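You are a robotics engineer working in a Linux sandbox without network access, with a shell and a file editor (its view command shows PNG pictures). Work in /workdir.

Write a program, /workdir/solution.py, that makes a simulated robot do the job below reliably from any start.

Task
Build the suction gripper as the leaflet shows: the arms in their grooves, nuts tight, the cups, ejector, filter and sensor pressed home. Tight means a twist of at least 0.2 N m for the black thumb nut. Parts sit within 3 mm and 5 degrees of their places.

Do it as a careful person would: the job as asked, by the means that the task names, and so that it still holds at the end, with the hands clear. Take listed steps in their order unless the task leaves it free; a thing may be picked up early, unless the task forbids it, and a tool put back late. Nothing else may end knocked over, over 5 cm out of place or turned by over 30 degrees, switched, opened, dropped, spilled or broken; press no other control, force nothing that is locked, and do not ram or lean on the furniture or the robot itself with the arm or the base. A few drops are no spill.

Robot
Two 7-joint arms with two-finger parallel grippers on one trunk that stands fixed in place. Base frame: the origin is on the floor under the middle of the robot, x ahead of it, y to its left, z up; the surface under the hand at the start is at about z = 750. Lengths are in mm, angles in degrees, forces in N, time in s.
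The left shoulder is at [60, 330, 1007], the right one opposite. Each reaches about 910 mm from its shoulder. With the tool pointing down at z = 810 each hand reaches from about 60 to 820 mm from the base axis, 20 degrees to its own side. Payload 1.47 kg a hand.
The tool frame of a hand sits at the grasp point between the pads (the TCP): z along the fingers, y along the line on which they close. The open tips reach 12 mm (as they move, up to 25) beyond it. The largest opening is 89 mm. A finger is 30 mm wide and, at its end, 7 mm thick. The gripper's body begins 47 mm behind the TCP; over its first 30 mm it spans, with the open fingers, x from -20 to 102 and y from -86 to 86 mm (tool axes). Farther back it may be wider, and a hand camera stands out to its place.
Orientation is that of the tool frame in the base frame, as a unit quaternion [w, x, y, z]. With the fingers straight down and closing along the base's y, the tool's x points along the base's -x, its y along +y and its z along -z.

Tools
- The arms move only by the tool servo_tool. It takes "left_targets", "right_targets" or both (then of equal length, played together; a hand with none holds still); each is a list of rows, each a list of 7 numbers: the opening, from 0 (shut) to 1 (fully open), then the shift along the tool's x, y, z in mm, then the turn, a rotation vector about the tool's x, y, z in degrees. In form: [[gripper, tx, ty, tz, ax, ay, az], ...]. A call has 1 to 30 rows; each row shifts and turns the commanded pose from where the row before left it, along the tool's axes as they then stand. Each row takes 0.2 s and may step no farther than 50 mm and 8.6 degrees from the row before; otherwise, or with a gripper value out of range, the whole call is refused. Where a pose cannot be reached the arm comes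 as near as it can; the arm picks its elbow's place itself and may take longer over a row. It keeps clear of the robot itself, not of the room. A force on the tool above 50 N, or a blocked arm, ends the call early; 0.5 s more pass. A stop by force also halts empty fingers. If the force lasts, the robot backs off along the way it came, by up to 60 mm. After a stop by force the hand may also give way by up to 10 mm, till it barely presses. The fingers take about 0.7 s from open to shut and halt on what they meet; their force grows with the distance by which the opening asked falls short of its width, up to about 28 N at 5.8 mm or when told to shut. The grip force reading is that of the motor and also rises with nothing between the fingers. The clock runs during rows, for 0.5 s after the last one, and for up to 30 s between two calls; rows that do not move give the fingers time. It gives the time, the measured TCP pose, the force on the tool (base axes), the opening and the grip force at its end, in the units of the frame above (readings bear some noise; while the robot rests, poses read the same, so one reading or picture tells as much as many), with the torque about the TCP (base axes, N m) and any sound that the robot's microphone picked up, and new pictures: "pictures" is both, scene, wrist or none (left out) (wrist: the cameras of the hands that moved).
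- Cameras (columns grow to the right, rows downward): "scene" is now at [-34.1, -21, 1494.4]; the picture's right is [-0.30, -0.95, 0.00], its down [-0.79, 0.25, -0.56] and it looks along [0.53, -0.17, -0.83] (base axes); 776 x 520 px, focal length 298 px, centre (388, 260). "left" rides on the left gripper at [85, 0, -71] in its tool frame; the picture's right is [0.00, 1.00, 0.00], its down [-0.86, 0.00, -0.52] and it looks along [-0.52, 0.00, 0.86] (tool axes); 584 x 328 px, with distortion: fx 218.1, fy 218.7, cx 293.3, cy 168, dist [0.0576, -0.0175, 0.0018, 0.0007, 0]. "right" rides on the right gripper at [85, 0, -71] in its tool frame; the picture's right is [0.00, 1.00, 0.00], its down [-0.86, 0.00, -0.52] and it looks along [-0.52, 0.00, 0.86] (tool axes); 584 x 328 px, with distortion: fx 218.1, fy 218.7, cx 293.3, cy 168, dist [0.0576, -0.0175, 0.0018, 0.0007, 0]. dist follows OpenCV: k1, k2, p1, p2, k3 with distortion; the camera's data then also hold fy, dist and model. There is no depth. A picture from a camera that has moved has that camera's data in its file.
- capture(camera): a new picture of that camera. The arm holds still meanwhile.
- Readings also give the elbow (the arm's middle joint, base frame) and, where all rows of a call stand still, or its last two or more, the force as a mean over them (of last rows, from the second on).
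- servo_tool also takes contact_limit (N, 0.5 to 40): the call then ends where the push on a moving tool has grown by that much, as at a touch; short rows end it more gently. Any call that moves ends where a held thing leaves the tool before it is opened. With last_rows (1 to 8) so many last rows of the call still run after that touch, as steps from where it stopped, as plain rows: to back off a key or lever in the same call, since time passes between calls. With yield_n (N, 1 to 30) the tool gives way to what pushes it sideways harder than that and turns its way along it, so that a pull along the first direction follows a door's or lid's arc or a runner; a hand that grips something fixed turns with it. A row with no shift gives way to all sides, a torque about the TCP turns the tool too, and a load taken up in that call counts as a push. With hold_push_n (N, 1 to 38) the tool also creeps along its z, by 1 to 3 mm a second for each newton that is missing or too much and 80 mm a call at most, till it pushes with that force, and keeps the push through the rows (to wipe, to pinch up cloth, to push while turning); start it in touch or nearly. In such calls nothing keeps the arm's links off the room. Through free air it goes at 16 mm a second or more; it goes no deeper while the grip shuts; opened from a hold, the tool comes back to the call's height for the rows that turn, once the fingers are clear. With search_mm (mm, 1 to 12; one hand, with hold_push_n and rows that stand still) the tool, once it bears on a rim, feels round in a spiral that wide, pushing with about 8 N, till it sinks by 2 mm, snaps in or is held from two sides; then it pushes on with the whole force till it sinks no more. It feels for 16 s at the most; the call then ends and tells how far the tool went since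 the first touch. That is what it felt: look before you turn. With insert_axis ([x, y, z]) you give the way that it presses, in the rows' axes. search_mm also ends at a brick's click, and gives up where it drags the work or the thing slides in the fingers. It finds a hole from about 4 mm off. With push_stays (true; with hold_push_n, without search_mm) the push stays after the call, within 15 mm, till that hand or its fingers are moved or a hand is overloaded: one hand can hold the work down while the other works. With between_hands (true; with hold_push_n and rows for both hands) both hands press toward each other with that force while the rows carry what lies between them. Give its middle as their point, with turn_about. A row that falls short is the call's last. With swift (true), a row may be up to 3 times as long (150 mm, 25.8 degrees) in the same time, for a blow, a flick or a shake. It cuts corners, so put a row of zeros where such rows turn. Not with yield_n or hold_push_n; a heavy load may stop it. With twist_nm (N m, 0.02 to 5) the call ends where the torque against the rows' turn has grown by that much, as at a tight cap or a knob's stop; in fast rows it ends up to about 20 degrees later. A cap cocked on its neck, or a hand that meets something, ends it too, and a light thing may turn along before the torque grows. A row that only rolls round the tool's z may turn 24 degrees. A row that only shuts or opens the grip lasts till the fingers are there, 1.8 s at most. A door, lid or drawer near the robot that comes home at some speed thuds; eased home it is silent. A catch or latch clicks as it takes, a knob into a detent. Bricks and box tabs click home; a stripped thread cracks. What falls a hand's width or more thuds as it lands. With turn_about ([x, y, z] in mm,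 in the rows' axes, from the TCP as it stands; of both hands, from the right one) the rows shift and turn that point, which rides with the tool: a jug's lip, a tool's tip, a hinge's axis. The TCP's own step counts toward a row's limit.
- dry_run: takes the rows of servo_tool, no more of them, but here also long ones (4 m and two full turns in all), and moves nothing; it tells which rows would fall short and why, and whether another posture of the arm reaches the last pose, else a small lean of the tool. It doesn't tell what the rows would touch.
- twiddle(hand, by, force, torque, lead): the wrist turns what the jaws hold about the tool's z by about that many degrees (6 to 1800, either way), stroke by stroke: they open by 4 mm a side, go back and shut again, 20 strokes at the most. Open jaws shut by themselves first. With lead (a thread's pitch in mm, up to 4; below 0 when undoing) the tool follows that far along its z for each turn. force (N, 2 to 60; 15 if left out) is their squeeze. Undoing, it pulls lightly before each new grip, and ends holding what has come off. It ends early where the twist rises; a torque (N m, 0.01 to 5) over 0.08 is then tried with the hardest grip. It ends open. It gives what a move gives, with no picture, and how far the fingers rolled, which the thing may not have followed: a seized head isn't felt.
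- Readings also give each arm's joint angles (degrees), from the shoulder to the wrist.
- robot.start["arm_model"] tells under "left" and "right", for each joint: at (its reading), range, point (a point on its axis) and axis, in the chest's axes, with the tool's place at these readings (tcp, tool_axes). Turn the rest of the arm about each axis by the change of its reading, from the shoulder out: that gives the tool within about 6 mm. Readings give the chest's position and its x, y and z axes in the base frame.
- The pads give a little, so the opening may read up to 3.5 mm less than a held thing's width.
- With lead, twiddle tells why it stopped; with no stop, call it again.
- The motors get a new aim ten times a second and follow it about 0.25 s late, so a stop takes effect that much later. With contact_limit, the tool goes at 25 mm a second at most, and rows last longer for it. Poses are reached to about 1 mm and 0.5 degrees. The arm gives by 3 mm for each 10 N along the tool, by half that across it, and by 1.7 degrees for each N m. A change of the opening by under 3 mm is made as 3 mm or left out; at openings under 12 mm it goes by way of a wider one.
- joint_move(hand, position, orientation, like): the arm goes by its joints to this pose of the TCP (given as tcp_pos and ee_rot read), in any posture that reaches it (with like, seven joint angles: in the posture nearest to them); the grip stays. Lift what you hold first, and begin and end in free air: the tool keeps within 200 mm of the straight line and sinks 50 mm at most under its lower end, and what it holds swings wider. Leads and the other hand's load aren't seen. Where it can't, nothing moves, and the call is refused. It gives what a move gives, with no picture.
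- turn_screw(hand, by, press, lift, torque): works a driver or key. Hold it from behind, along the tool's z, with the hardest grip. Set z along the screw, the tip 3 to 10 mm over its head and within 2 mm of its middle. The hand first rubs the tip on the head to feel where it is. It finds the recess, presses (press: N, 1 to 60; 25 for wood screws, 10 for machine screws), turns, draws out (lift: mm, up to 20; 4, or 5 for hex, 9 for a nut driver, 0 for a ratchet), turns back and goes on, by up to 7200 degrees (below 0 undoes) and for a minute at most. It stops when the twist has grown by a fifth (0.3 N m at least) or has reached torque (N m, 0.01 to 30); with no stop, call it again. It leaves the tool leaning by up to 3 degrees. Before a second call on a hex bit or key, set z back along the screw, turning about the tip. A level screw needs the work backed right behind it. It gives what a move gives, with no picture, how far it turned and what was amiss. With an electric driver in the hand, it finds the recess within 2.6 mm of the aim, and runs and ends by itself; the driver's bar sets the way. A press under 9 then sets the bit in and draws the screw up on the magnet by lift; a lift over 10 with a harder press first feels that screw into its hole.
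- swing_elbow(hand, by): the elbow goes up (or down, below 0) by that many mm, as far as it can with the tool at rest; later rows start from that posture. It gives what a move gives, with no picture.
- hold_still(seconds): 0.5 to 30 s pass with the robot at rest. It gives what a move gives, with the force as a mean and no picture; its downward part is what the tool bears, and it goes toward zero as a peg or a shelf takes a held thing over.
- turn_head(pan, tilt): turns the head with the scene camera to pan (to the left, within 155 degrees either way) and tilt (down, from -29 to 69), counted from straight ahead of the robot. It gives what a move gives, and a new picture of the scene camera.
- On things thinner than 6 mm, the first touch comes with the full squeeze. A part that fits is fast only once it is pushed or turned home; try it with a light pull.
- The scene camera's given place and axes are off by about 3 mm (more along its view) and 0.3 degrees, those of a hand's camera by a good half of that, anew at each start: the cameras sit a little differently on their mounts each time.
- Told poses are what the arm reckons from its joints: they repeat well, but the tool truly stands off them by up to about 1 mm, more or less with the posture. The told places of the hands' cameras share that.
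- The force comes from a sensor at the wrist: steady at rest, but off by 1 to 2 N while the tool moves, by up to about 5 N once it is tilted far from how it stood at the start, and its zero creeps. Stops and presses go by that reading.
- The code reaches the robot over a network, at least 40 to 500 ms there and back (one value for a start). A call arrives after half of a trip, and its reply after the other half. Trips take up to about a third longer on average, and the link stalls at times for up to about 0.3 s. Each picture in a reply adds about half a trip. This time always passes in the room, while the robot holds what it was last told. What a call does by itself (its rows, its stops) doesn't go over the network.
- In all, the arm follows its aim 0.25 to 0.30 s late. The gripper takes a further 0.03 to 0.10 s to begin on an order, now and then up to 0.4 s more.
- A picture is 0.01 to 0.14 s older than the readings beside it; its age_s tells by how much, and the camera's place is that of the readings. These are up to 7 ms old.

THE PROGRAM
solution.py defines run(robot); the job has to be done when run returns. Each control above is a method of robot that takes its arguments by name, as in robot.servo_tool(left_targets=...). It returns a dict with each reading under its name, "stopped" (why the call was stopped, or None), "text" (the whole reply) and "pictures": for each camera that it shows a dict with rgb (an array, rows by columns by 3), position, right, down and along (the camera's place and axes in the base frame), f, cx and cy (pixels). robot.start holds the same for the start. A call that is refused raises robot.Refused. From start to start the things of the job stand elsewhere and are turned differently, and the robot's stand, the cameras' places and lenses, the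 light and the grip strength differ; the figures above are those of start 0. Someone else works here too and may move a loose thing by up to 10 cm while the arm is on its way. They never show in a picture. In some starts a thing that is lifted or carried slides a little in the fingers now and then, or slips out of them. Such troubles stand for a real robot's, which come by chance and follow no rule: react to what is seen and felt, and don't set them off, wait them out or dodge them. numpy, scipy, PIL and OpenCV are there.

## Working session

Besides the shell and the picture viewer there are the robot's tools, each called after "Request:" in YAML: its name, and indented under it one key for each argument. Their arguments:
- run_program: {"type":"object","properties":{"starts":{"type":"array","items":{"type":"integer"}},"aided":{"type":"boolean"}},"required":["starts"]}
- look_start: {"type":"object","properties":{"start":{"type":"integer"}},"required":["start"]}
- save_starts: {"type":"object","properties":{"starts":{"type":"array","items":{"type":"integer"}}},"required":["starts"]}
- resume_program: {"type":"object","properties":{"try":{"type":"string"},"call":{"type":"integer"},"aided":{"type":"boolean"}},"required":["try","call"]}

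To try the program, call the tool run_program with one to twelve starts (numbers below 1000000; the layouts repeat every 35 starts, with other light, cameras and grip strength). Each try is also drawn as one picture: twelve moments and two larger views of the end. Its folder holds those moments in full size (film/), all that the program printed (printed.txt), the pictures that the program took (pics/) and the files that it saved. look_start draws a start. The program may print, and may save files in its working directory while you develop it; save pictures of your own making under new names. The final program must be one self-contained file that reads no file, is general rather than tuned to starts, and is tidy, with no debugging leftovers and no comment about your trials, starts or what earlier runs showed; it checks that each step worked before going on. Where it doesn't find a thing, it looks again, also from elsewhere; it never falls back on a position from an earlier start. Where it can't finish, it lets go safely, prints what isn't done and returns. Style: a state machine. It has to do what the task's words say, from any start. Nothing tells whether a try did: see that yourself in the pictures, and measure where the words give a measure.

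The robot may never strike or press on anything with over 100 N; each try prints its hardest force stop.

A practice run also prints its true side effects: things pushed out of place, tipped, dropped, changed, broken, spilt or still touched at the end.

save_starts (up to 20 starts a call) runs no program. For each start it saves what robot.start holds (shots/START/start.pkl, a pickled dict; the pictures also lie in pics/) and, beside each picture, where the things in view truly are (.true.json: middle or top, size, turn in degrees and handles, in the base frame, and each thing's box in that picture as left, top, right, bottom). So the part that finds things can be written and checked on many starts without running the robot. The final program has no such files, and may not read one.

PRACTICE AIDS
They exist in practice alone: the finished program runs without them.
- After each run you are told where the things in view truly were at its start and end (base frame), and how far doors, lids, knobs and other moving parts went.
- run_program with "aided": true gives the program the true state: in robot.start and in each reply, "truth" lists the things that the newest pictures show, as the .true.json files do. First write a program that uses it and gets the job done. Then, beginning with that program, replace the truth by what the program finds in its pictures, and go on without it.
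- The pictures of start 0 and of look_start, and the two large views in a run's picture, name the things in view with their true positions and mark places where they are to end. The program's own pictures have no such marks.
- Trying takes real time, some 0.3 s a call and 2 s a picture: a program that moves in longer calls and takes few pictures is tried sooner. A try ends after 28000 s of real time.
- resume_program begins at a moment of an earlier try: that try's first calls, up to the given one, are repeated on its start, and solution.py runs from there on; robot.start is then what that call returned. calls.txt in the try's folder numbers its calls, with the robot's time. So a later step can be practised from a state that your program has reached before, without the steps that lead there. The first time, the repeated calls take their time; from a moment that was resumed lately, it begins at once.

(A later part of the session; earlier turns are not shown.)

```bash
cd /workdir; cat src/c_hands.py src/d_vision.py
```

```text
# ---------------------------------------------------------------- the robot

SHOULDER = {'left': vec(60, 330, 1007), 'right': vec(60, -330, 1007)}
JOINT_SIGNS = {'left': vec(-1, 1, -1, 1, -1, 1, -1), 'right': np.ones(7)}
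JOINT_LOW, JOINT_HIGH = vec(-175, -116, -175, -3, -175, -95, -175), vec(175, 118, 175, 181, 175, 178, 175)
UPPER_ARM, FOREARM, WRIST = vec(52.5, 0, 293), vec(-77.5, 0, 342.5), vec(-76, 0, 246.8)
FLANGE = spin(2, 180)
DOWN = spin(1, 180)
ARM_STYLES = ((0, 1), (25, 1), (-25, 1), (50, 1), (-50, 1), (0, -1), (30, -1), (-30, -1))


def forward(side, joints):
    """The tool's pose, the elbow and the wrist at these joint angles."""
    q = np.moveaxis(joints * JOINT_SIGNS[side], -1, 0)
    upper = spin(2, q[0]) @ spin(1, q[1]) @ spin(2, q[2])
    fore = upper @ spin(1, q[3])
    hand = fore @ spin(2, q[4]) @ spin(1, q[5])
    elbow = SHOULDER[side] + upper @ UPPER_ARM
    wrist = elbow + fore @ FOREARM
    return Pose(hand @ spin(2, q[6]) @ FLANGE, wrist + hand @ WRIST), elbow, wrist


def posture(side, tool, style):
    """Joint angles for the tool's poses with the elbow's swing and the wrist's side of style, and how
    awkward they are: inf where the arm can't take them with room to spare."""
    swing, flip = np.radians(style[0]), style[1]
    upper_length, fore_length = norm(UPPER_ARM), norm(FOREARM)
    offset = np.degrees(np.arctan2(UPPER_ARM[0], UPPER_ARM[2]) - np.arctan2(FOREARM[0], FOREARM[2]))
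    z = tool.axis
    centre = tool.pos - WRIST[2] * z - SHOULDER[side]
    along = unit(centre) - 0.3 * Z
    for _ in range(12):
        y = flip * unit(np.cross(along, z))
        wrist = centre - WRIST[0] * np.cross(y, z)
        span, out = norm(wrist), unit(wrist)
        cosine = (span ** 2 - upper_length ** 2 - fore_length ** 2) / (2 * upper_length * fore_length)
        bend = np.degrees(np.arccos(np.clip(cosine, -1, 1))) + offset
        chord = UPPER_ARM + spin(1, bend) @ FOREARM
        level = unit(np.cross(Z, out))
        hinge = np.cos(swing) * level + np.sin(swing) * np.cross(out, level)
        upper = np.stack([np.cross(hinge, out), hinge, out], -1) @ spin(1, -bearing(chord[..., (2, 0)]))
        fore = upper @ spin(1, bend)
        along = fore[..., 2]
    hand = np.stack([np.cross(y, z), y, z], -1)
    m, n = transposed(fore) @ hand, transposed(hand) @ tool.rot @ FLANGE
    sign = np.where(dot(upper[..., :2, 2], out[..., :2]) >= 0, 1.0, -1.0)
    joints = JOINT_SIGNS[side] * np.degrees(np.stack([
        np.arctan2(sign * upper[..., 1, 2], sign * upper[..., 0, 2]),
        sign * np.arccos(np.clip(upper[..., 2, 2], -1, 1)),
        np.arctan2(sign * upper[..., 2, 1], -sign * upper[..., 2, 0]), np.radians(bend),
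        np.arctan2(-m[..., 0, 1], m[..., 1, 1]), np.arctan2(-m[..., 2, 0], m[..., 2, 2]),
        np.arctan2(n[..., 1, 0], n[..., 0, 0])], -1))
    slack = upper_length + fore_length - span
    room = np.minimum(joints - JOINT_LOW, JOINT_HIGH - joints).min(-1)
    cost = (abs(style[0]) / 12 + 4 * (flip < 0) + np.maximum(25 - slack, 0) ** 2 / 60
            + np.maximum(35 - room, 0) / 5 + np.maximum(15 - abs(joints[..., 5]), 0) / 5 + abs(joints[..., 6]) / 120)
    off_trunk = wrist[..., 0] + SHOULDER[side][0] > 150
    reached = (slack > 3) & (room > 10) & off_trunk & (norm(forward(side, joints)[0].pos - tool.pos) < 1)
    return joints, np.where(reached, cost, np.inf)


def best_posture(side, tools, rise=0.0):
    """For an array of poses: the least awkward joint angles from which the tool can also rise, and their cost."""
    joints, costs = np.zeros((len(tools), 7)), np.full(len(tools), np.inf)
    near = norm(tools.pos - WRIST[2] * tools.axis - SHOULDER[side]) < norm(UPPER_ARM) + norm(FOREARM) - WRIST[0]
    for style in ARM_STYLES:
        todo = np.flatnonzero(near & (costs > 2 + abs(style[0]) / 12 + 4 * (style[1] < 0)))
        if len(todo):
            found, cost = posture(side, tools[todo], style)
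            if rise:
                raised, cost_raised = posture(side, tools[todo].shifted(rise * Z), style)
                cost = np.where(abs(raised - found).max(-1) < 40, np.maximum(cost, cost_raised), np.inf)
            better = cost < costs[todo]
            joints[todo[better]], costs[todo[better]] = found[better], cost[better]
    return joints, costs


def postures_near(side, tools, like):
    """For each of the poses that the arm can reach, the joint angles nearest to like."""
    found, costs = map(np.array, zip(*[posture(side, tools, style) for style in ARM_STYLES]))
    changes = abs(found - like).max(-1) + costs
    return found[changes.argmin(0), np.arange(len(tools))][np.isfinite(changes.min(0))]


class Mishap(Exception):
    """A step went otherwise than planned."""


class NoWay(Mishap):
    """A move could not be made, and nothing has moved."""


class Link:
    """The connection to the robot, with its newest readings."""

    def __init__(self, robot):
        self.robot, self.reply = robot, robot.start

    def call(self, name, **arguments):
        try:
            reply = getattr(self.robot, name)(**arguments)
        except self.robot.Refused as refusal:
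            raise NoWay(f'{name} was refused: {refusal}') from refusal
        if 'left_tcp_pos' in reply:
            self.reply = reply
        return reply


class Hand:
    """One arm with its gripper. Rows go from the commanded pose, which is tracked in aim."""

    def __init__(self, link, side):
        self.link, self.side = link, side
        self.aim, self.opening = self.pose, FULL_OPENING
        self.camera, self.tint = CAMERA_MOUNT, np.zeros(3)

    def _read(self, name):
        return np.array(self.link.reply[f'{self.side}_{name}'], float)

    @property
    def pose(self):
        return Pose(Rotation.from_quat(np.roll(self._read('ee_rot'), -1)).as_matrix(), self._read('tcp_pos'))

    @property
    def joints(self):
        return self._read('joint angles')

    @property
    def width(self):
        return float(self._read('grip_width'))

    @property
    def force(self):
        return self._read('force')

    @property
    def compliance(self):
        """How far the tool gives way to a force, in mm for each N."""
        joints, axis = self.joints, self.pose.axis
        lever = (forward(self.side, joints + 0.1 * np.eye(7))[0].pos - forward(self.side, joints)[0].pos) / np.radians(0.1)
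        return 0.85e-6 * lever.T @ lever + 0.15 * (np.eye(3) + np.outer(axis, axis))

    def rows_to(self, goal, stride):
        shift, twist = goal.pos - self.aim.pos, turn_of(self.aim.rot.T @ goal.rot)
        count = int(max(1, np.ceil(norm(shift) / stride), np.ceil(norm(twist) / 6)))
        frames = self.aim.rot @ turn(np.arange(count)[:, None] * twist / count)
        return [[self.opening / FULL_OPENING, *(shift @ frame / count).tolist(), *(twist / count).tolist()]
                for frame in frames]

    def servo(self, rows, **options):
        return self.link.call('servo_tool', **{f'{self.side}_targets': rows}, **options)

    def move(self, goal, opening=None, stride=30.0, **options):
        """Goes straight toward goal and gives the reply of the last call, which may tell of a stop."""
        if opening is not None:
            self.opening = float(np.clip(opening, 0, FULL_OPENING))
        start, rows = self.aim, self.rows_to(goal, stride)
        for first in range(0, len(rows), 30):
            reply = self.servo(rows[first:first + 30], **options)
            if reply['stopped'] and "on the row's line" in reply['text']:
                way = unit(goal.pos - start.pos)
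                self.aim = Pose(goal.rot, start.pos + way * dot(self.pose.pos - start.pos, way))
                return reply
            if reply['stopped'] or 'out of reach' in reply['text']:
                self.aim = self.pose
                return reply
        self.aim = goal
        return reply

    def go(self, goal, opening=None, stride=30.0, **options):
        """Goes straight to goal through free air."""
        for _ in range(2):
            reply = self.move(goal, opening, stride, **options)
            if reply['stopped']:
                raise Mishap(f'the {self.side} hand was stopped: {reply["stopped"]}')
            if norm(self.pose.pos - goal.pos) < 2.2 and norm(turn_of(self.pose.rot.T @ goal.rot)) < 1.5:
                return
            self.aim = self.pose
        raise Mishap(f'the {self.side} hand fell short of its aim')

    def set_opening(self, opening):
        if opening != self.opening:
            self.move(self.aim, opening)

    def swing(self, joints, halvings=2):
        """Goes straight to these joint angles, in shorter moves if a long one is refused."""
        goal = forward(self.side, joints)[0]
        quaternion = np.roll(Rotation.from_matrix(np.array(goal.rot)).as_quat(), 1)
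        try:
            reply = self.link.call('joint_move', hand=self.side, position=goal.pos.tolist(),
                                   orientation=quaternion.tolist(), like=joints.tolist())
        except NoWay:
            if not halvings:
                raise
            self.swing((self.joints + joints) / 2, halvings - 1)
            return self.swing(joints, halvings - 1)
        if reply['stopped'] or norm(self.pose.pos - goal.pos) > 8:
            self.aim = self.pose
            raise Mishap(f'the {self.side} arm was stopped on its way: {reply["stopped"]}')
        self.aim = goal


# ---------------------------------------------------------------- pictures

# How each material looks under balanced light, once lit and once shaded: share, then mean and spread of
# log brightness, log red/green and log blue/green, and how the last two change with the first. In hundredths.
COLOURS = np.array([
#COLOURS
]).reshape(-1, 2, 9) / 100
DARK = 10.0
EDGE_WORTH = 5.0
VARIED = (OTHER, STEEL, PAPER, CLOTH)


def colour_features(rgb):
    red, green, blue = np.moveaxis(np.log(rgb + np.float32(DARK)), -1, 0)
    return (red + green + blue) / 3, red - green, blue - green


def usual_rgb(material):
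    bright, red, blue = np.moveaxis(COLOURS[material, 0, 1:4], -1, 0)
    return np.exp((bright - (red + blue) / 3)[..., None] + np.stack([red, 0 * red, blue], -1)) - DARK


def likeness(material, features):
    """Log density of the pixels' colours for a material."""
    best = np.full(features[0].shape, -np.inf, np.float32)
    for row in COLOURS[material].astype(np.float32):
        (share,), mean, spread, slope = np.split(row, (1, 4, 7))
        bright = features[0] - mean[0]
        off = (bright / spread[0]) ** 2
        for i in (1, 2):
            off += ((features[i] - mean[i] - slope[i - 1] * bright) / spread[i]) ** 2
        best = np.maximum(best, np.log(share / spread.prod()) - 2.76 - 5.5 * np.log1p(off / 8))
    return best


@functools.lru_cache(maxsize=None)
def straightening(lens, distortion, focal, size):
    fx, fy, cx, cy = lens
    return cv2.initUndistortRectifyMap(
        np.array([[fx, 0, cx], [0, fy, cy], [0, 0, 1]]), np.array(distortion), None,
        np.array([[focal, 0, cx], [0, focal, cy], [0, 0, 1]]), size, cv2.CV_32FC1)


@functools.lru_cache(maxsize=4)
def smoothed(view):
    return cv2.GaussianBlur(view.rgb.astype(np.float32), (0, 0), 0.6)


def crisp(rgb):
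    """The picture with each pixel of a blurred edge given the colour of the edge's nearer side."""
    image = cv2.GaussianBlur(rgb.astype(np.float32), (0, 0), 0.6)
    across_x, across_y = cv2.Sobel(image, -1, 1, 0), cv2.Sobel(image, -1, 0, 1)
    way = np.arctan2(2 * dot(across_x, across_y), dot(across_x, across_x) - dot(across_y, across_y)) / 2
    pixels = np.moveaxis(np.indices(way.shape, np.float32)[::-1], 0, -1)
    one, other = (cv2.remap(image, pixels + reach * np.dstack([np.cos(way), np.sin(way)]), None, cv2.INTER_LINEAR,
                            borderMode=cv2.BORDER_REPLICATE) - image for reach in (1.5, -1.5))
    nearer = np.where((norm(one) < norm(other))[..., None], one, other)
    return np.round(image + nearer * (dot(one, other) < 0)[..., None]).astype(np.uint8)


class View:
    """A hand camera's picture, freed of its distortion."""

    def __init__(self, hand, picture):
        left, _, right = np.linalg.svd(np.stack([picture['right'], picture['down'], picture['along']], 1))
        self.hand, self.width = hand, hand.width
        self.tool = Pose(left @ right, picture['position']) @ CAMERA_MOUNT.inverse()
        self.focal, self.centre = 1.05 * picture['f'], vec(picture['cx'], picture['cy']) - 0.5
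        self.size = np.array(picture['rgb'].shape[1::-1])
        lens = (picture['f'], picture.get('fy', picture['f']), *self.centre)
        maps = straightening(lens, tuple(picture.get('dist', np.zeros(5))), self.focal, tuple(self.size.tolist()))
        self.rgb = cv2.remap(np.ascontiguousarray(picture['rgb']), *maps, cv2.INTER_CUBIC,
                             borderMode=cv2.BORDER_REPLICATE)
        self.crisp, self.gain = crisp(self.rgb), np.ones(3, np.float32)

    @property
    def camera(self):
        return self.tool @ self.hand.camera

    @property
    def smooth(self):
        return smoothed(self)

    def project(self, points):
        """Pixels and depths of points."""
        camera = self.camera
        local = (points - camera.pos) @ camera.rot
        return self.focal * local[..., :2] / np.maximum(local[..., 2:], 5) + self.centre, local[..., 2]

    def rays(self, pixels):
        """The way from the camera through each pixel, for each mm of depth."""
        rot = self.camera.rot
        return (pixels - self.centre) / self.focal @ rot[:, :2].T + rot[:, 2]

    def frames(self, pixels, border=0):
        return ((pixels >= border) & (pixels <= self.size - 1 - border)).all(-1)

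    def sample(self, image, pixels, how=cv2.INTER_LINEAR):
        return cv2.remap(image, pixels.astype(np.float32), None, how)

    def balance(self, things):
        """Sets the colour gains that give the table and the board their usual colours."""
        patch = Patch(self, things, step=6)
        ratio = np.log(usual_rgb(patch.material) / np.maximum(self.rgb[patch.window], 5))
        level, board, plain = ratio.mean(-1), patch.material == BOARD, np.isin(patch.material, (TABLE, BOARD))
        if board.sum() > 300:
            self.hand.tint = np.median((ratio - level[..., None])[board], 0)
        if plain.sum() > 100:
            self.gain = np.exp(np.percentile(level[plain], 40) + self.hand.tint).astype(np.float32)


class Patch:
    """A part of a view, with the depth and the material that the known things give each of its pixels."""

    def __init__(self, view, things, around=None, step=1, jaws_hide=True):
        self.view, self.step = view, step
        self.low, high = np.zeros(2, int), view.size
        if around is not None:
            pixels, _ = view.project(around)
            self.low = np.clip(pixels.min(0), 0, view.size - 1).astype(int)
            high = np.clip(pixels.max(0) + 1, self.low + 1, view.size).astype(int)
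        self.window = np.s_[self.low[1]:high[1]:step, self.low[0]:high[0]:step]
        self.pixels = np.stack(np.meshgrid(*[np.arange(a, b, step) for a, b in zip(self.low, high)]), -1)
        self.eye, self.rays = view.camera.pos, view.rays(self.pixels).astype(np.float32)
        self.depth = np.full(self.pixels.shape[:2], np.inf, np.float32)
        self.material = np.full(self.depth.shape, OTHER, np.uint8)
        for solid, pose in things + [(jaws(round(view.width)), view.tool)] * jaws_hide:
            self.paint(solid, pose)

    def paint(self, solid, pose):
        pixels, depths = self.view.project(pose(solid.corners))
        cells = (pixels - self.low) / self.step
        cut = (depths.min(1) < 5)[:, None]
        size = self.depth.shape[::-1]
        lows = np.clip(np.where(cut, 0, cells.min(1)), 0, size).astype(int)
        highs = np.clip(np.where(cut, size, cells.max(1) + 1), 0, size).astype(int)
        for piece in np.flatnonzero((highs > lows).all(1) & (depths.max(1) > 5)):
            box = np.s_[lows[piece, 1]:highs[piece, 1], lows[piece, 0]:highs[piece, 0]]
            depth = solid.cast(pose, self.eye, self.rays[box].reshape(-1, 3), [piece])[0].reshape(self.depth[box].shape)
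            self.material[box][depth < self.depth[box]] = solid.material[piece]
            self.depth[box] = np.minimum(depth, self.depth[box])

    def look_up(self, image, pixels):
        cells = np.clip(np.round((pixels - self.low) / self.step).astype(int), 0, np.array(image.shape[1::-1]) - 1)
        return image[cells[..., 1], cells[..., 0]]

    def features(self):
        return colour_features(self.view.crisp[self.window] * self.view.gain)

    def likeness(self):
        return np.array([likeness(material, self.features) for material in range(len(COLOURS))])

    def nearest(self):
        """The least depth of the known things round each pixel."""
        return cv2.erode(np.minimum(self.depth, 1e4), np.ones((3, 3), np.uint8))

    def expected(self):
        """How well the known things in and next to each pixel, or else anything unknown, account for its colour."""
        best = self.likeness.max(0) - 3
        reach = np.ones((5, 5) if self.step == 1 else (3, 3), np.uint8)
        for material in np.unique(self.material):
            near = cv2.dilate((self.material == material).view(np.uint8), reach) > 0
            np.maximum(best, self.likeness[material], out=best, where=near)
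        return best

    def evidence(self, material):
        """How much better this material accounts for each pixel than the known things do."""
        return np.maximum(self.likeness[material] - self.expected, -3)


class Witness:
    """Tells how well a solid at given poses accounts for what a view shows round some place."""

    def __init__(self, view, things, solid, around, budget):
        pixels, _ = view.project(around)
        outline = cv2.convexHull(np.clip(pixels, -view.size, 2 * view.size).astype(np.float32))
        step = int(np.clip(np.sqrt(cv2.contourArea(outline) / budget) + 0.5, 1, 6))
        patch = Patch(view, things, around, step)
        inside = np.zeros(patch.depth.shape, np.uint8)
        cv2.fillConvexPoly(inside, np.round((outline - patch.low) / step).astype(np.int32), 1)
        inside = inside > 0
        self.solid, self.eye, self.area = solid, patch.eye, step * step
        self.rays, self.nearest = patch.rays[inside], patch.nearest[inside] + 12
        self.evidence = np.repeat([patch.evidence(material)[inside] for material in solid.material], 3, 0)
        number = np.where(inside, np.cumsum(inside).reshape(inside.shape) - 1, -1)
        pairs = np.c_[np.r_[number[1:].ravel(), number[:, 1:].ravel()], np.r_[number[:-1].ravel(), number[:, :-1].ravel()]]
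        self.one, self.other = pairs[pairs.min(1) >= 0].T
        shade = np.log(view.smooth[patch.window][inside] + 2 * DARK)
        contrast = norm(shade[self.one] - shade[self.other])
        self.edges = (EDGE_WORTH / step * (contrast / (contrast + 0.06 * step ** 0.5) - 0.55)).astype(np.float32)

    def judge(self, poses):
        """The evidence of colours and edges summed over the pixels that the solid would show in, and the
        number of pixels that it would cover."""
        depth, faces = self.solid.cast(poses, self.eye, self.rays)
        covered, seen = np.isfinite(depth), depth < self.nearest
        colours = (self.evidence[faces, np.arange(len(self.rays))] * seen).sum(-1)
        faces = (faces + 1) * seen
        edges = (faces[..., self.one] != faces[..., self.other]) @ self.edges
        return (colours + edges) * self.area, covered.sum(-1) * self.area


def trace_edges(patch, solid, pose, reach):
    """Looks for the solid's edges up to reach pixels from where they should show. For each edge point that
    should show it gives the point, how its pixel moves across the edge with it, the offset found and a weight."""
    view, camera = patch.view, patch.view.camera
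    points, tangents = solid.edges(pose.inverse()(camera.pos))
    points, tangents = pose(points), tangents @ pose.rot.T
    pixels, depths = view.project(points)
    keep = view.frames(pixels, 4) & (depths > 20)
    points, tangents, pixels, depths = points[keep], tangents[keep], pixels[keep], depths[keep]
    normals = unit(view.project(points + 0.1 * tangents)[0] - pixels)[:, ::-1] * (1, -1)
    probes = pixels + vec(0, 0.7, -0.7)[:, None, None] * normals
    own, faces = solid.cast(pose, camera.pos, view.rays(probes.reshape(-1, 2)))
    own, material = own.reshape(3, -1), solid.material[faces.reshape(3, -1) // 3]
    material = np.where(np.isfinite(own), material, patch.look_up(patch.material, probes))
    own = np.minimum(own, 1e4)
    hidden = patch.look_up(patch.nearest, pixels + vec(0, 1.5, -1.5)[:, None, None] * normals).min(0) < depths - 5
    keep = ~hidden & (own[0] > depths - 2.3) & ((material[1] != material[2]) | (abs(own[1] - own[2]) > 4))
    if not keep.any():
        return np.zeros((0, 3)), np.zeros((0, 3)), np.zeros(0), np.zeros(0)
    points, pixels, depths, normals, sides = points[keep], pixels[keep], depths[keep], normals[keep], material[1:, keep]

    steps = np.arange(-reach - 0.5, reach + 0.6, 0.5)
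    profile = view.sample(view.smooth, pixels[:, None] + steps[:, None] * normals[:, None], cv2.INTER_CUBIC) * view.gain
    change, steps = profile[:, 2:] - profile[:, :-2], steps[1:-1]
    contrast = usual_rgb(sides[0]) - usual_rgb(sides[1])
    foreseen = (norm(contrast) > 70) & ~np.isin(sides, VARIED).any(0)
    strength = np.where(foreseen[:, None], dot(change, unit(contrast)[:, None]), norm(change))
    peak = np.clip((strength * np.exp(-0.5 * (steps / reach) ** 2)).argmax(1), 1, len(steps) - 2)
    before, top, after = (strength[np.arange(len(peak)), peak + k] for k in (-1, 0, 1))
    offsets = steps[peak] + 0.5 * np.clip(0.5 * (before - after) / np.minimum(before - 2 * top + after, -1e-6), -1, 1)
    weights = np.minimum(top / 30, 1) * ((top >= np.maximum(before, after) - 1) & (top > 7))
    slope = np.c_[view.focal * normals, -dot(pixels - view.centre, normals)] / depths[:, None]
    return points, slope @ camera.rot.T, offsets, weights


class Fit:
    """A rigid group of (solid, place) whose pose is to be fitted to the edges in some patches. spread is the
    doubt about it, three shifts and three turns along the axes of frame. A carried group rides with the tool."""

    def __init__(self, members, pose, spread, patches=(), frame=None, carried=False):
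        self.members, self.patches, self.carried = members, patches, carried
        self.frame = pose if frame is None else frame
        self.local = self.frame.inverse() @ pose
        self.spread, self.moved = np.array(spread, float), np.zeros(6)
        self.support = 0.0

    @property
    def pose(self):
        return self.frame @ Pose(turn(self.moved[3:]), self.moved[:3]) @ self.local

    def lever(self, points, slopes, base):
        frame = base @ self.frame
        return np.c_[slopes @ frame.rot, np.radians(np.cross(points - frame(self.moved[:3]), slopes) @ frame.rot)]

    def solved(self, reaches=(4, 3, 2, 2)):
        fit_edges([self], reaches)
        return self


def fit_edges(fits, reaches, cameras=None):
    """Moves the fits, and those of the hands' cameras if given, till the edges meet those in the pictures."""
    cameras = cameras or {}
    every = [*fits, *cameras.values()]
    columns = {fit: np.s_[6 * i:6 * i + 6] for i, fit in enumerate(every)}
    stiffness = np.concatenate([fit.spread for fit in every]) ** -2
    for reach in reaches:
        normal, pull = np.diag(stiffness), -stiffness * np.concatenate([fit.moved for fit in every])
        for fit in fits:
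            found = [np.zeros(0, bool)]
            for patch, (solid, place) in itertools.product(fit.patches, fit.members):
                view = patch.view
                base = view.tool if fit.carried else Pose()
                points, slopes, offsets, weights = trace_edges(patch, solid, base @ fit.pose @ place, reach)
                found.append((weights > 0) & (abs(offsets) < 1))
                lever = np.zeros((len(points), len(pull)))
                lever[:, columns[fit]] = fit.lever(points, slopes, base)
                if view.hand in cameras:
                    lever[:, columns[cameras[view.hand]]] = -cameras[view.hand].lever(points, slopes, view.tool)
                weights = 2 * weights / (1 + (offsets / (0.2 * reach)) ** 2) / (1 + len(points) / 400)
                normal += lever.T @ (lever * weights[:, None])
                pull += lever.T @ (weights * offsets)
            found = np.concatenate(found)
            fit.support = found.sum() / max(len(found), 20)
        step = np.linalg.solve(normal, pull)
        for fit in every:
            fit.moved += step[columns[fit]]
        for hand, fit in cameras.items():
            hand.camera = fit.pose
```

```bash
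cd /workdir; cat src/e_world.py
```

```text
# ---------------------------------------------------------------- the world as it is known

class Relief:
    """The heights of things over the table, in square cells."""
    CELL, CORNER, SHAPE = 2.0, vec(100, -1000), (520, 1000)

    def __init__(self, heights):
        self.heights = heights

    @classmethod
    def level(cls, height):
        return cls(np.full(cls.SHAPE, height, np.float32))

    def cells(self, points):
        rows, columns = (np.clip(((points[..., i] - self.CORNER[i]) / self.CELL).astype(np.int32), 0, self.SHAPE[i] - 1)
                         for i in (0, 1))
        return rows * self.SHAPE[1] + columns

    def plus(self, things):
        heights = self.heights.copy()
        for solid, pose in things:
            points = pose(solid.skin(1.4))
            np.maximum.at(heights.ravel(), self.cells(points), points[:, 2].astype(np.float32))
        return Relief(heights)

    def widened(self, by):
        size = 2 * round(abs(by) / self.CELL) + 1
        shape = cv2.getStructuringElement(cv2.MORPH_ELLIPSE if size < 22 else cv2.MORPH_RECT, (size, size))
        return Relief((cv2.dilate if by > 0 else cv2.erode)(self.heights, shape))

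    def gaps(self, points):
        """How far each point is above the relief."""
        return points[..., 2] - self.heights.ravel()[self.cells(points)]


class Chart:
    """What several views show on level planes, in the cells of a frame, and where shapes fit it."""
    CELL = 4.0

    def __init__(self, patches, frame, xs, ys):
        self.patches, self.frame, self.corner = patches, frame, vec(xs[0], ys[0])
        xs, ys = np.arange(*xs, self.CELL), np.arange(*ys, self.CELL)
        self.points = grid(xs, ys, [0]).reshape(len(xs), len(ys), 3)

    def layer(self, height, image_of):
        total, weight = np.zeros(self.points.shape[:2]), np.full(self.points.shape[:2], 0.15)
        for patch in self.patches:
            pixels, depths = patch.view.project(self.frame(self.points + height * Z))
            seen = patch.view.frames(pixels) & (depths > 20) & (patch.look_up(patch.nearest, pixels) > depths - 25)
            worth = seen * (300 / np.maximum(depths, 200)) ** 2
            total += worth * patch.view.sample(image_of(patch), (pixels - patch.low) / patch.step)
            weight += worth
        return (total / weight).astype(np.float32)

    def evidence(self, height, material):
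        return self.layer(height, lambda patch: patch.evidence(material))

    def places(self, shapes, yaws, apart=20):
        """Yields (score, pose) for the best places of a figure, the best first. shapes pairs layers with the
        rectangles (x0, x1, y0, y1, weight) that should lie on them."""
        best, turned = np.full(self.points.shape[:2], -np.inf), np.zeros(self.points.shape[:2])
        half = max(np.hypot(np.abs(box[:2]).max(), np.abs(box[2:4]).max()) for _, boxes in shapes for box in boxes)
        line = np.arange(-(half // self.CELL), half // self.CELL + 1) * self.CELL
        for yaw in yaws:
            x, y, _ = (grid(line, line, [0]) @ spin(2, yaw)).T
            score = 0
            for layer, boxes in shapes:
                masks = [(x >= x0) & (x <= x1) & (y >= y0) & (y <= y1) for x0, x1, y0, y1, _ in boxes]
                kernel = sum(mask * box[4] / max(mask.sum(), 1) for mask, box in zip(masks, boxes))
                score = score + cv2.filter2D(layer, -1, kernel.reshape(len(line), -1), borderType=cv2.BORDER_CONSTANT)
            turned[score > best] = yaw
            best = np.maximum(best, score)
        while True:
            cell = np.unravel_index(best.argmax(), best.shape)
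            yield best[cell], self.frame @ Pose(spin(2, turned[cell]), self.points[cell])
            best[norm(self.points - self.points[cell]) < apart] = -np.inf


@dataclass(eq=False)
class Part:
    """A part whose place is known, with the views that have shown it there."""
    kind: Kind
    pose: Pose
    views: list = field(default_factory=list)
    slot: object = None
    stays_free: bool = False

    @property
    def middle(self):
        return self.pose(self.kind.solid.middle)

    @property
    def thing(self):
        return self.kind.solid, self.pose


@dataclass(eq=False)
class Slot:
    """A place for a part on the body, or on the arm in another slot."""
    name: str
    kind: Kind
    seat: Pose
    entry: float            # how far above its seat the part first meets the stud, nipple or port
    slack: float            # how far above its seat it comes to rest unless it is pressed or turned
    carrier: object = None
    part: Part = None
    place: Pose = None      # where the part was seen, in the body's frame
    tried: bool = False     # whether a part has been brought to it
    fast: bool = False      # whether the part has been felt or heard to be home
    done: bool = False


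def leaflet_slots():
    """The slots in the order in which the leaflet fills them."""
    sides = ('left', 'right', 'middle')
    arms = [Slot(f'{side} arm', kind, Pose(pos=(0, y, 67)), 27, 0)
            for side, kind, y in zip(sides, (LONG_ARM, LONG_ARM, SHORT_ARM), STUDS)]
    nuts = [Slot(f'{side} nut', NUT, Pose(pos=(0, y, 81)), 13, 5.3) for side, y in zip(sides, STUDS)]
    cups = [Slot(f'{end} cup of the {arm.name}', kind, Pose(pos=(sign * arm.kind.reach, 0, 35.7)), 9.3, 7.5, arm)
            for arm, kind in zip(arms, (BLUE_CUP, BLUE_CUP, ORANGE_CUP)) for end, sign in (('far', 1), ('near', -1))]
    fittings = [Slot(kind.name, kind, Pose(pos=(x, y, 67.4)), 10, 4.4) for kind, (x, y) in zip(FITTINGS, PORTS)]
    return arms + nuts + cups + fittings


def tumbled(kind, guesses):
    """Poses from rows of the part's middle, yaw, pitch and roll."""
    rot = spin(2, guesses[..., 3]) @ spin(1, guesses[..., 4]) @ spin(0, guesses[..., 5])
    return Pose(rot, guesses[..., :3] - rot @ kind.solid.middle)


def guess_of(kind, pose):
    middle = pose(kind.solid.middle)
    if kind.is_arm:
        return np.r_[middle, Rotation.from_matrix(np.array(pose.rot)).as_euler('ZYX', degrees=True)]
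    return np.r_[middle, bearing(pose.axis), angle(pose.axis, Z), 0]


def at_rest(kind, guesses):
    """The guesses, each turned to the nearest way in which the part can lie on a level surface."""
    free, level = (5, 4) if kind.is_arm else (4, 5)
    rests = np.r_[kind.rests, np.negative(kind.rests)]
    guesses = guesses.copy()
    guesses[:, free] = rests[abs(guesses[:, free, None] - rests).argmin(1)]
    guesses[:, level] = 0
    return guesses


def bulk_of(kind):
    """The middle of what has the part's own colour."""
    return kind.solid.bounds[kind.solid.material == kind.colour].mean((0, 2))


def all_ways(kind, place):
    """Guesses for the ways in which a part may lie with its bulk at a place."""
    if kind.is_arm:
        ways = grid([bearing(place.rot[:, 0])], [0], (0, 0, 0, 20, -20, 40, -40, 55, -55, 90, -90, 90, -90))
    else:
        ways = np.r_[grid([0, 90, 180], [0, 180], [0]), grid(np.arange(0, 360, 60), [30], [0]),
                     grid(np.arange(0, 360, 24), [rest for rest in kind.rests if 0 < rest < 180], [0])]
    guesses = np.c_[np.tile(place.pos, (len(ways), 1)), ways]
    guesses[:, :3] += tumbled(kind, guesses).rot @ (kind.solid.middle - bulk_of(kind))
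    return guesses


def evolve(scores_of, guesses, scale, rounds, tidy=None):
    """The best row that is bred from the guesses. Each round keeps some rows and gives each a brood, shifted and
    turned at random by so much."""
    random = np.random.default_rng(0)
    best, scores = guesses, np.zeros(len(guesses))
    for keep, brood, shift, twist in rounds:
        best = best[np.argsort(-scores, kind='stable')[:keep]]
        rows = np.repeat(best, brood, 0)
        child = np.arange(len(rows)) % brood > 0
        noise = random.normal(size=rows.shape) * (random.random(rows.shape) < 0.65)
        rows += noise * scale * np.repeat((shift, twist), 3) * child[:, None]
        if tidy:
            tidy(rows, child[:, None] & (random.random((len(rows), 2)) < (0.45, 0.65)))
        scores = scores_of(rows).reshape(len(best), brood)
        best, scores = rows.reshape(len(best), brood, 6)[np.arange(len(best)), scores.argmax(1)], scores.max(1)
    return best[scores.argmax()]


def quality_of(witnesses, pose):
    """The mean evidence for a pose: about 2 where a part is there, under 0.5 where it isn't."""
    evidence, area = np.sum([witness.judge(pose) for witness in witnesses], 0)
    return evidence / max(area, 150)


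class World:
    """Where the board, the body and the parts are, as the pictures have shown."""
    WIDE = ((48, 7, 5.0, 10), (16, 18, 4.0, 10), (9, 26, 2.8, 7), (5, 40, 2.0, 5), (3, 50, 1.3, 3.5),
            (2, 60, 0.8, 2.2), (1, 80, 0.5, 1.4), (1, 80, 0.3, 1.0))
    NARROW = ((999, 1, 0, 0), (12, 16, 3, 3), (6, 24, 2, 2), (3, 36, 1.2, 1.2), (2, 40, 0.7, 0.7), (1, 60, 0.4, 0.4), (1, 60, 0.2, 0.2))
    WORK_AREA = (-420, 270), (-540, 540)
    THERE, STILL_THERE = 0.6, 0.3       # the qualities that show a part somewhere, and where it is expected

    def __init__(self):
        self.board = self.body = self.leaflet = self.floor = None
        self.bench = self.firm_bench = Relief.level(TABLE_TOP + 130)
        self.body_lost = False
        self.parts, self.slots = [], leaflet_slots()
        self.sockets = [Slot('socket', None, Pose(pos=(-90, y, 3)), 9, 0) for y in SOCKETS]

    def seat(self, slot):
        if slot in self.sockets:
            return self.board @ slot.seat
        if slot.carrier:
            return self.body @ (slot.carrier.place if slot.carrier.part else slot.carrier.seat) @ slot.seat
        return self.body @ slot.seat

    def mounted(self):
        return [slot for slot in self.slots if slot.part]

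    def loose(self, kind=None):
        return [part for part in self.parts if part.slot not in self.slots and kind in (None, part.kind)]

    def missing(self, kind):
        return kind.count - sum(part.kind is kind for part in self.parts)

    def put(self, part, pose, slot=None):
        """Notes that a part is at this pose now, in a slot or in none."""
        if part.slot and part.slot is not slot:
            part.slot.part, part.slot.fast, part.slot.done = None, False, False
        part.pose, part.slot = pose, slot
        if slot:
            slot.part, slot.place = part, self.body.inverse() @ pose

    def forget(self, part):
        self.put(part, part.pose)
        self.parts.remove(part)

    def move_body(self, pose):
        self.body = pose
        for slot in self.mounted():
            slot.part.pose = pose @ slot.place

    def things(self, without=()):
        """The known things as (solid, pose); without names parts, or the solids of the board or the body."""
        fixed = [(SURROUNDINGS, self.board), (KIT_BOARD, self.board), (LEAFLET, self.leaflet), (BODY, self.body)]
        return ([thing for thing in fixed if thing[1] is not None and thing[0] not in without]
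                + [part.thing for part in self.parts if part not in without])

    def relief(self, without=(), firm=False):
        return (self.firm_bench if firm else self.bench).plus(self.things([SURROUNDINGS, KIT_BOARD, LEAFLET, *without]))

    @staticmethod
    def bareness(patch):
        """1 where the table's blue shows, -1 elsewhere."""
        return np.clip((patch.features[2] - patch.features[1] - 0.2) * 10, -1, 1)

    def find_board(self, views):
        """Looks for the board as a rectangle with bare table round it."""
        chart = Chart([Patch(view, [], step=2) for view in views], Pose(pos=(0, 0, TABLE_TOP + BOARD_THICKNESS)),
                      (200, 1000), (-750, 750))
        x0, x1, y0, y1 = PANEL[:4]
        rims = [(x0, x0 + 20, y0, y1, -1), (x0 - 20, x0, y0, y1, 1), (x1 - 20, x1, y0, y1, -1), (x1, x1 + 20, y0, y1, 1),
                (x0, x1, y0, y0 + 20, -1), (x0, x1, y0 - 20, y0, 1), (x0, x1, y1 - 20, y1, -1), (x0, x1, y1, y1 + 20, 1)]
        score, pose = next(chart.places([(chart.layer(0, self.bareness), rims)], np.arange(-20, 21, 2)))
        if score > 1.3:
            self.board = self.body = pose
        return score > 1.3

    def find_leaflet(self, views):
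        """Looks behind the board for the leaflet's foot."""
        chart = Chart([Patch(view, self.things([LEAFLET]), step=2) for view in views], self.board, (130, 330), (-400, 400))
        foot = [(0, 16, -205, 205, -3), (-16, 0, -205, 205, 3), (0, 16, 215, 240, 1), (0, 16, -240, -215, 1),
                (0, 16, 180, 205, -1), (0, 16, -205, -180, -1)]
        _, pose = next(chart.places([(chart.layer(-BOARD_THICKNESS, self.bareness), foot)], np.arange(-10, 11)))
        fit = Fit([(LEAFLET, LEAFLET_LEAN)], pose.shifted(-BOARD_THICKNESS * Z), (4, 4, 0.01, 0.01, 0.01, 1), chart.patches)
        self.leaflet = fit.solved().pose @ LEAFLET_LEAN

    def body_fit(self, views, shift, twist):
        arms = [slot for slot in self.mounted() if slot.kind.is_arm]
        rest = self.things([BODY] + [slot.part for slot in arms])
        level = Pose(self.board.rot @ spin(2, bearing(self.board.rot.T @ self.body.rot[:, 0])),
                     vec(*self.body.pos[:2], self.board.pos[2]))
        return Fit([(BODY, Pose())] + [(slot.kind.solid, slot.place) for slot in arms], level,
                   (shift, shift, 0.6, 0.1, 0.1, twist), [Patch(view, rest, step=2) for view in views])

    def follow_body(self, views):
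        """Corrects the body's pose, if the views show it near there."""
        fit = self.body_fit(views, 2, 0.7).solved((7, 5, 3, 2, 2))
        if fit.support > 0.4:
            self.move_body(fit.pose)
        return fit.support > 0.4

    def follow_board(self, views):
        patches = [Patch(view, self.things([KIT_BOARD]), step=2) for view in views]
        self.board = Fit([(KIT_BOARD, Pose())], self.board, (1.2, 1.2, 0.3, 0.02, 0.02, 0.05), patches).solved().pose

    def follow_arm(self, slot, views):
        """Corrects how a mounted arm lies in its groove."""
        patches = [Patch(view, self.things([slot.part]), step=2) for view in views]
        fit = Fit([(slot.kind.solid, Pose())], slot.part.pose, (0.4, 0.4, 0.2, 0.2, 0.15, 1), patches).solved()
        if fit.support > 0.4:
            self.put(slot.part, fit.pose, slot)

    def follow_part(self, slot, views):
        """Corrects the pose of the part in a slot; tells whether the views show it there."""
        part, seat = slot.part, self.seat(slot)
        self.put(part, seat, slot)
        heights = np.unique([0, slot.slack, slot.entry / 2, slot.entry])
        if slot.kind.is_arm:
            guesses, spread = grid([0], [0], np.r_[heights, 5], [0], (0, -5, 5), (0, -5, 5)), vec(0.6, 0.6, 1, 1, 1, 2)
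        else:
            guesses, spread = grid([0], [0], heights, (0, -10, 10), (0, -10, 10), [0]), vec(0.5, 0.5, 3, 3, 3, 0.01)
        pose, quality = self.trace(part, views, seat, spread, guesses)
        self.put(part, pose, slot)
        return quality > self.STILL_THERE

    def find_seated(self, slot, views):
        """Looks whether a part that has gone missing sits in this slot."""
        self.parts.append(Part(slot.kind, self.seat(slot)))
        self.put(self.parts[-1], self.seat(slot), slot)
        if not self.follow_part(slot, views) or self.astray(slot):
            self.forget(slot.part)

    def misfit(self, slot):
        """How far the part in a slot is shifted and turned from its seat."""
        off = self.seat(slot).inverse() @ slot.part.pose
        return off.pos, norm(turn_of(off.rot)) if slot.kind.is_arm else angle(off.axis, Z)

    def sits_well(self, slot, most_shift, most_turn):
        shift, turned_by = self.misfit(slot)
        return norm(shift) < most_shift and turned_by < most_turn

    def astray(self, slot):
        """Whether the part lies so that it can't be on its stud or nipple, or in its port."""
        shift, turned_by = self.misfit(slot)
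        return norm(across(shift, Z)) > 3 or turned_by > 14

    def find_body(self, views):
        """Looks for the body all over the board."""
        rest = self.things([BODY] + [slot.part for slot in self.mounted()])
        chart = Chart([Patch(view, rest, step=2) for view in views], self.board, (-300, 260), (-350, 350))
        shapes = [(chart.evidence(67, SILVER), [(-16, 16, -130, 130, 2)]),
                  (chart.evidence(12, PLATE), [(30, 62, -86, 86, 1), (-50, -30, -86, 86, 1)]),
                  (chart.evidence(67, BLOCK), [(22, 40, 44, 68, 0.5), (-40, -22, 44, 68, 0.5)])]
        before = self.body
        self.move_body(next(chart.places(shapes, np.arange(-45, 46, 3)))[1])
        fit = self.body_fit(views, 5, 2).solved((5, 4, 3, 2))
        self.move_body(fit.pose if fit.support > 0.4 else before)
        return fit.support > 0.4

    def map_bench(self, views):
        """Finds the board, the body and the leaflet exactly, and how the cameras truly sit on the hands."""
        if not self.find_board(views):
            return False
        for view in views + views:
            view.balance(self.things())
        rest = self.things([KIT_BOARD])
        board = Fit([(KIT_BOARD, Pose())], self.board, (5, 5, 0.4, 0.03, 0.03, 1.5),
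                    [Patch(view, rest, step=2) for view in views])
        self.board = board.solved((8, 6, 4, 3)).pose
        if not self.find_body(views):
            return False
        body = self.body_fit(views, 5, 2)
        cameras, jaw_fits = {}, []
        for hand in dict.fromkeys(view.hand for view in views):
            cameras[hand] = Fit([], CAMERA_MOUNT, (1.2, 1.2, 2.2, 0.2, 0.2, 0.2))
            patches = [Patch(view, self.things(), step=2, jaws_hide=False) for view in views if view.hand is hand]
            jaw_fits.append(Fit([(fingers(patches[0].view.width), Pose())], Pose(), (0.2, 0.1, 0.2, 0.01, 0.01, 0.01),
                                patches[:3], carried=True))
        fit_edges([board, body, *jaw_fits], (8, 6, 4, 3, 2, 2), cameras)
        self.board, self.body = board.pose, body.pose
        self.find_leaflet(views)
        self.lay_out()
        return board.support > 0.35 and body.support > 0.35

    def lay_out(self):
        """Works out the heights of what parts can lie on, of all that stands still, and of that without the cloth's fringe."""
        table = Relief.level(self.board.pos[2] - BOARD_THICKNESS)
        self.floor = table.plus([(Solid([PANEL, *RESTS]), self.board)])
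        cloths = table.plus([(Solid(SURROUNDINGS.boxes[1:], SURROUNDINGS.cones), self.board)])
        self.bench, self.firm_bench = (relief.plus([(KIT_BOARD, self.board), (LEAFLET, self.leaflet)])
                                       for relief in (cloths, cloths.widened(-18)))
        Solid.skin.cache_clear()

    def best_views(self, views, point, count):
        """The views that show a point largest and with least in its way."""
        worth = []
        for view in views:
            pixels, depths = view.project(point + grid((-9, 9), (-9, 9), (0, 9)))
            seen = view.frames(pixels, 3) & (depths > 40)
            for solid, pose in (jaws(round(view.width)), view.tool), (BODY, self.body):
                seen &= solid.cast(pose, view.camera.pos, view.rays(pixels))[0] > depths - 15
            worth.append(seen.mean() ** 2 / depths.mean() ** 2 if seen.mean() > 0.4 else 0)
        return [views[i] for i in np.argsort(worth)[::-1][:count] if worth[i]]

    def witnesses(self, kind, poses, margin, views, part=None):
        around, things = poses(kind.solid.hull(margin)).reshape(-1, 3), self.things([part])
        return [Witness(view, things, kind.solid, around, 2200 if kind.is_arm else 1100) for view in views]

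    def settle(self, kind, guesses, views, part=None, rounds=WIDE):
        """The pose near the guesses at which a loose part best accounts for the views, and its quality."""
        witnesses = self.witnesses(kind, tumbled(kind, guesses), 2 * rounds[0][2] + 2, views, part)
        underside = kind.solid.skin(5)
        on_top = guesses[:, 2].mean() > self.board.pos[2] + 42
        floor = self.relief([part]) if on_top else self.floor.plus([(Solid(BODY.boxes[:1]), self.body)])

        def gaps_of(rows):
            return floor.gaps(tumbled(kind, rows)(underside)).min(-1)

        def tidy(rows, chosen):
            rested, dropped = chosen.T
            rows[rested] = at_rest(kind, rows[rested])
            rows[dropped, 2] -= gaps_of(rows[dropped])

        def scores_of(rows):
            total = sum(witness.judge(tumbled(kind, rows))[0] for witness in witnesses)
            askew = np.minimum(norm(at_rest(kind, rows) - rows) / 5, 1) ** 2
            gaps = gaps_of(rows)
            buried = np.maximum(-gaps - 1, 0) + np.maximum(-self.bench.gaps(rows[:, :3]), 0)
            return total - abs(total) * (0.03 * askew + 0.02 * np.log1p((gaps / 1.5) ** 2) + 0.02 * buried)

        scale = vec(1, 1, 0.7, 0.25, 0.2, 1.5) if kind.is_arm else vec(1, 1, 0.7, 1.3, 0.8, 0)
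        pose = tumbled(kind, evolve(scores_of, guesses, scale, rounds, tidy))
        return pose, quality_of(witnesses, pose)

    def trace(self, part, views, frame, spread, guesses, shape=Pose()):
        """Follows a part that is held or mounted: its pose after a move along the axes of frame, of about the
        size of spread, and the pose's quality. shape deforms the part where it stands."""
        kind, local = part.kind, frame.inverse() @ part.pose
        witnesses = self.witnesses(kind, shape @ part.pose, 4 + abs(guesses[:, :3]).max(), views, part)

        def poses_of(rows):
            return frame @ Pose(turn(rows[..., 3:]), rows[..., :3]) @ local

        def scores_of(rows):
            total = sum(witness.judge(shape @ poses_of(rows))[0] for witness in witnesses)
            return total - abs(total) * 0.01 * np.log1p((rows / spread) ** 2).sum(-1)

        row = evolve(scores_of, guesses, np.minimum(spread, (1, 1, 1, 2, 2, 2)), self.NARROW)
        pose, things = poses_of(row), self.things([part])
        patches = [Patch(view, things, pose(kind.solid.hull(8))) for view in views]
        fit = Fit([(kind.solid, pose.inverse() @ shape @ pose)], part.pose, np.maximum(spread, abs(row) / 2), patches, frame)
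        fit.moved = row.copy()
        return fit.solved((2.5, 2, 2)).pose, quality_of(witnesses, shape @ pose)

    def refresh(self, part, view):
        """Corrects a loose part's pose from a close view, if that shows it near there."""
        kind = part.kind
        bulk = Pose(part.pose.rot, part.pose(bulk_of(kind)))
        known = np.tile(guess_of(kind, part.pose), (6, 1))
        pose, quality = self.settle(kind, np.r_[known, all_ways(kind, bulk)], [view], part)
        if quality < self.THERE:
            return False
        stayed = norm(pose(bulk_of(kind)) - bulk.pos) < 6 and part.views
        part.views = [view] + (part.views[:3] if stayed else [])
        if stayed:
            pose, _ = self.settle(kind, np.r_[known[:3], np.tile(guess_of(kind, pose), (3, 1))], part.views, part, self.WIDE[3:])
        self.put(part, pose, part.slot if norm(pose.pos - part.pose.pos) < 6 else None)
        return True

    def weed(self, views):
        """Forgets the loose parts that the views show not to be at their places."""
        for part in self.loose():
            chosen = self.best_views(views, part.middle, 2)
            if chosen and quality_of(self.witnesses(part.kind, part.pose, 2, chosen, part), part.pose) < -0.5:
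                self.forget(part)

    def detect(self, views, height=10):
        """Looks in the views, at about this height over the board, for the parts whose places aren't known."""
        chart = Chart([Patch(view, self.things(), step=2) for view in views], self.board, *self.WORK_AREA)
        for kind in filter(self.missing, KINDS):
            if kind.is_arm:
                layer = np.maximum(chart.evidence(height - 6, kind.colour), chart.evidence(height + 7, kind.colour))
                half = kind.solid.high[0]
                figure = [(-half, half, -7, 7, 1), (-half, half, 18, 26, -0.15), (-half, half, -26, -18, -0.15)]
                places = chart.places([(layer, figure)], np.arange(0, 180, 4), apart=25)
            else:
                places = chart.places([(chart.evidence(height, kind.colour), [(-9, 9, -9, 9, 1)])], [0])
            found = []
            for score, place in itertools.islice(places, self.missing(kind) + 14):
                if score < (0.1 if self.missing(kind) > 0 else 0.6):
                    break
                place = place.shifted((height + 2) * Z)
                taken = [norm(part.pose(part.kind.solid.skin(5)) - place.pos).min() for part in self.parts]
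                chosen = self.best_views(views, place.pos, 4)
                if min(taken, default=99) < 9 or not chosen or self.bench.gaps(place.pos) < -12:
                    continue
                pose, quality = self.settle(kind, all_ways(kind, place), chosen)
                if quality > self.THERE:
                    found.append((quality, Part(kind, pose, chosen)))
                    self.parts.append(found[-1][1])
            for _, part in sorted(found, key=lambda pair: pair[0])[:max(0, -self.missing(kind))]:
                self.parts.remove(part)
```

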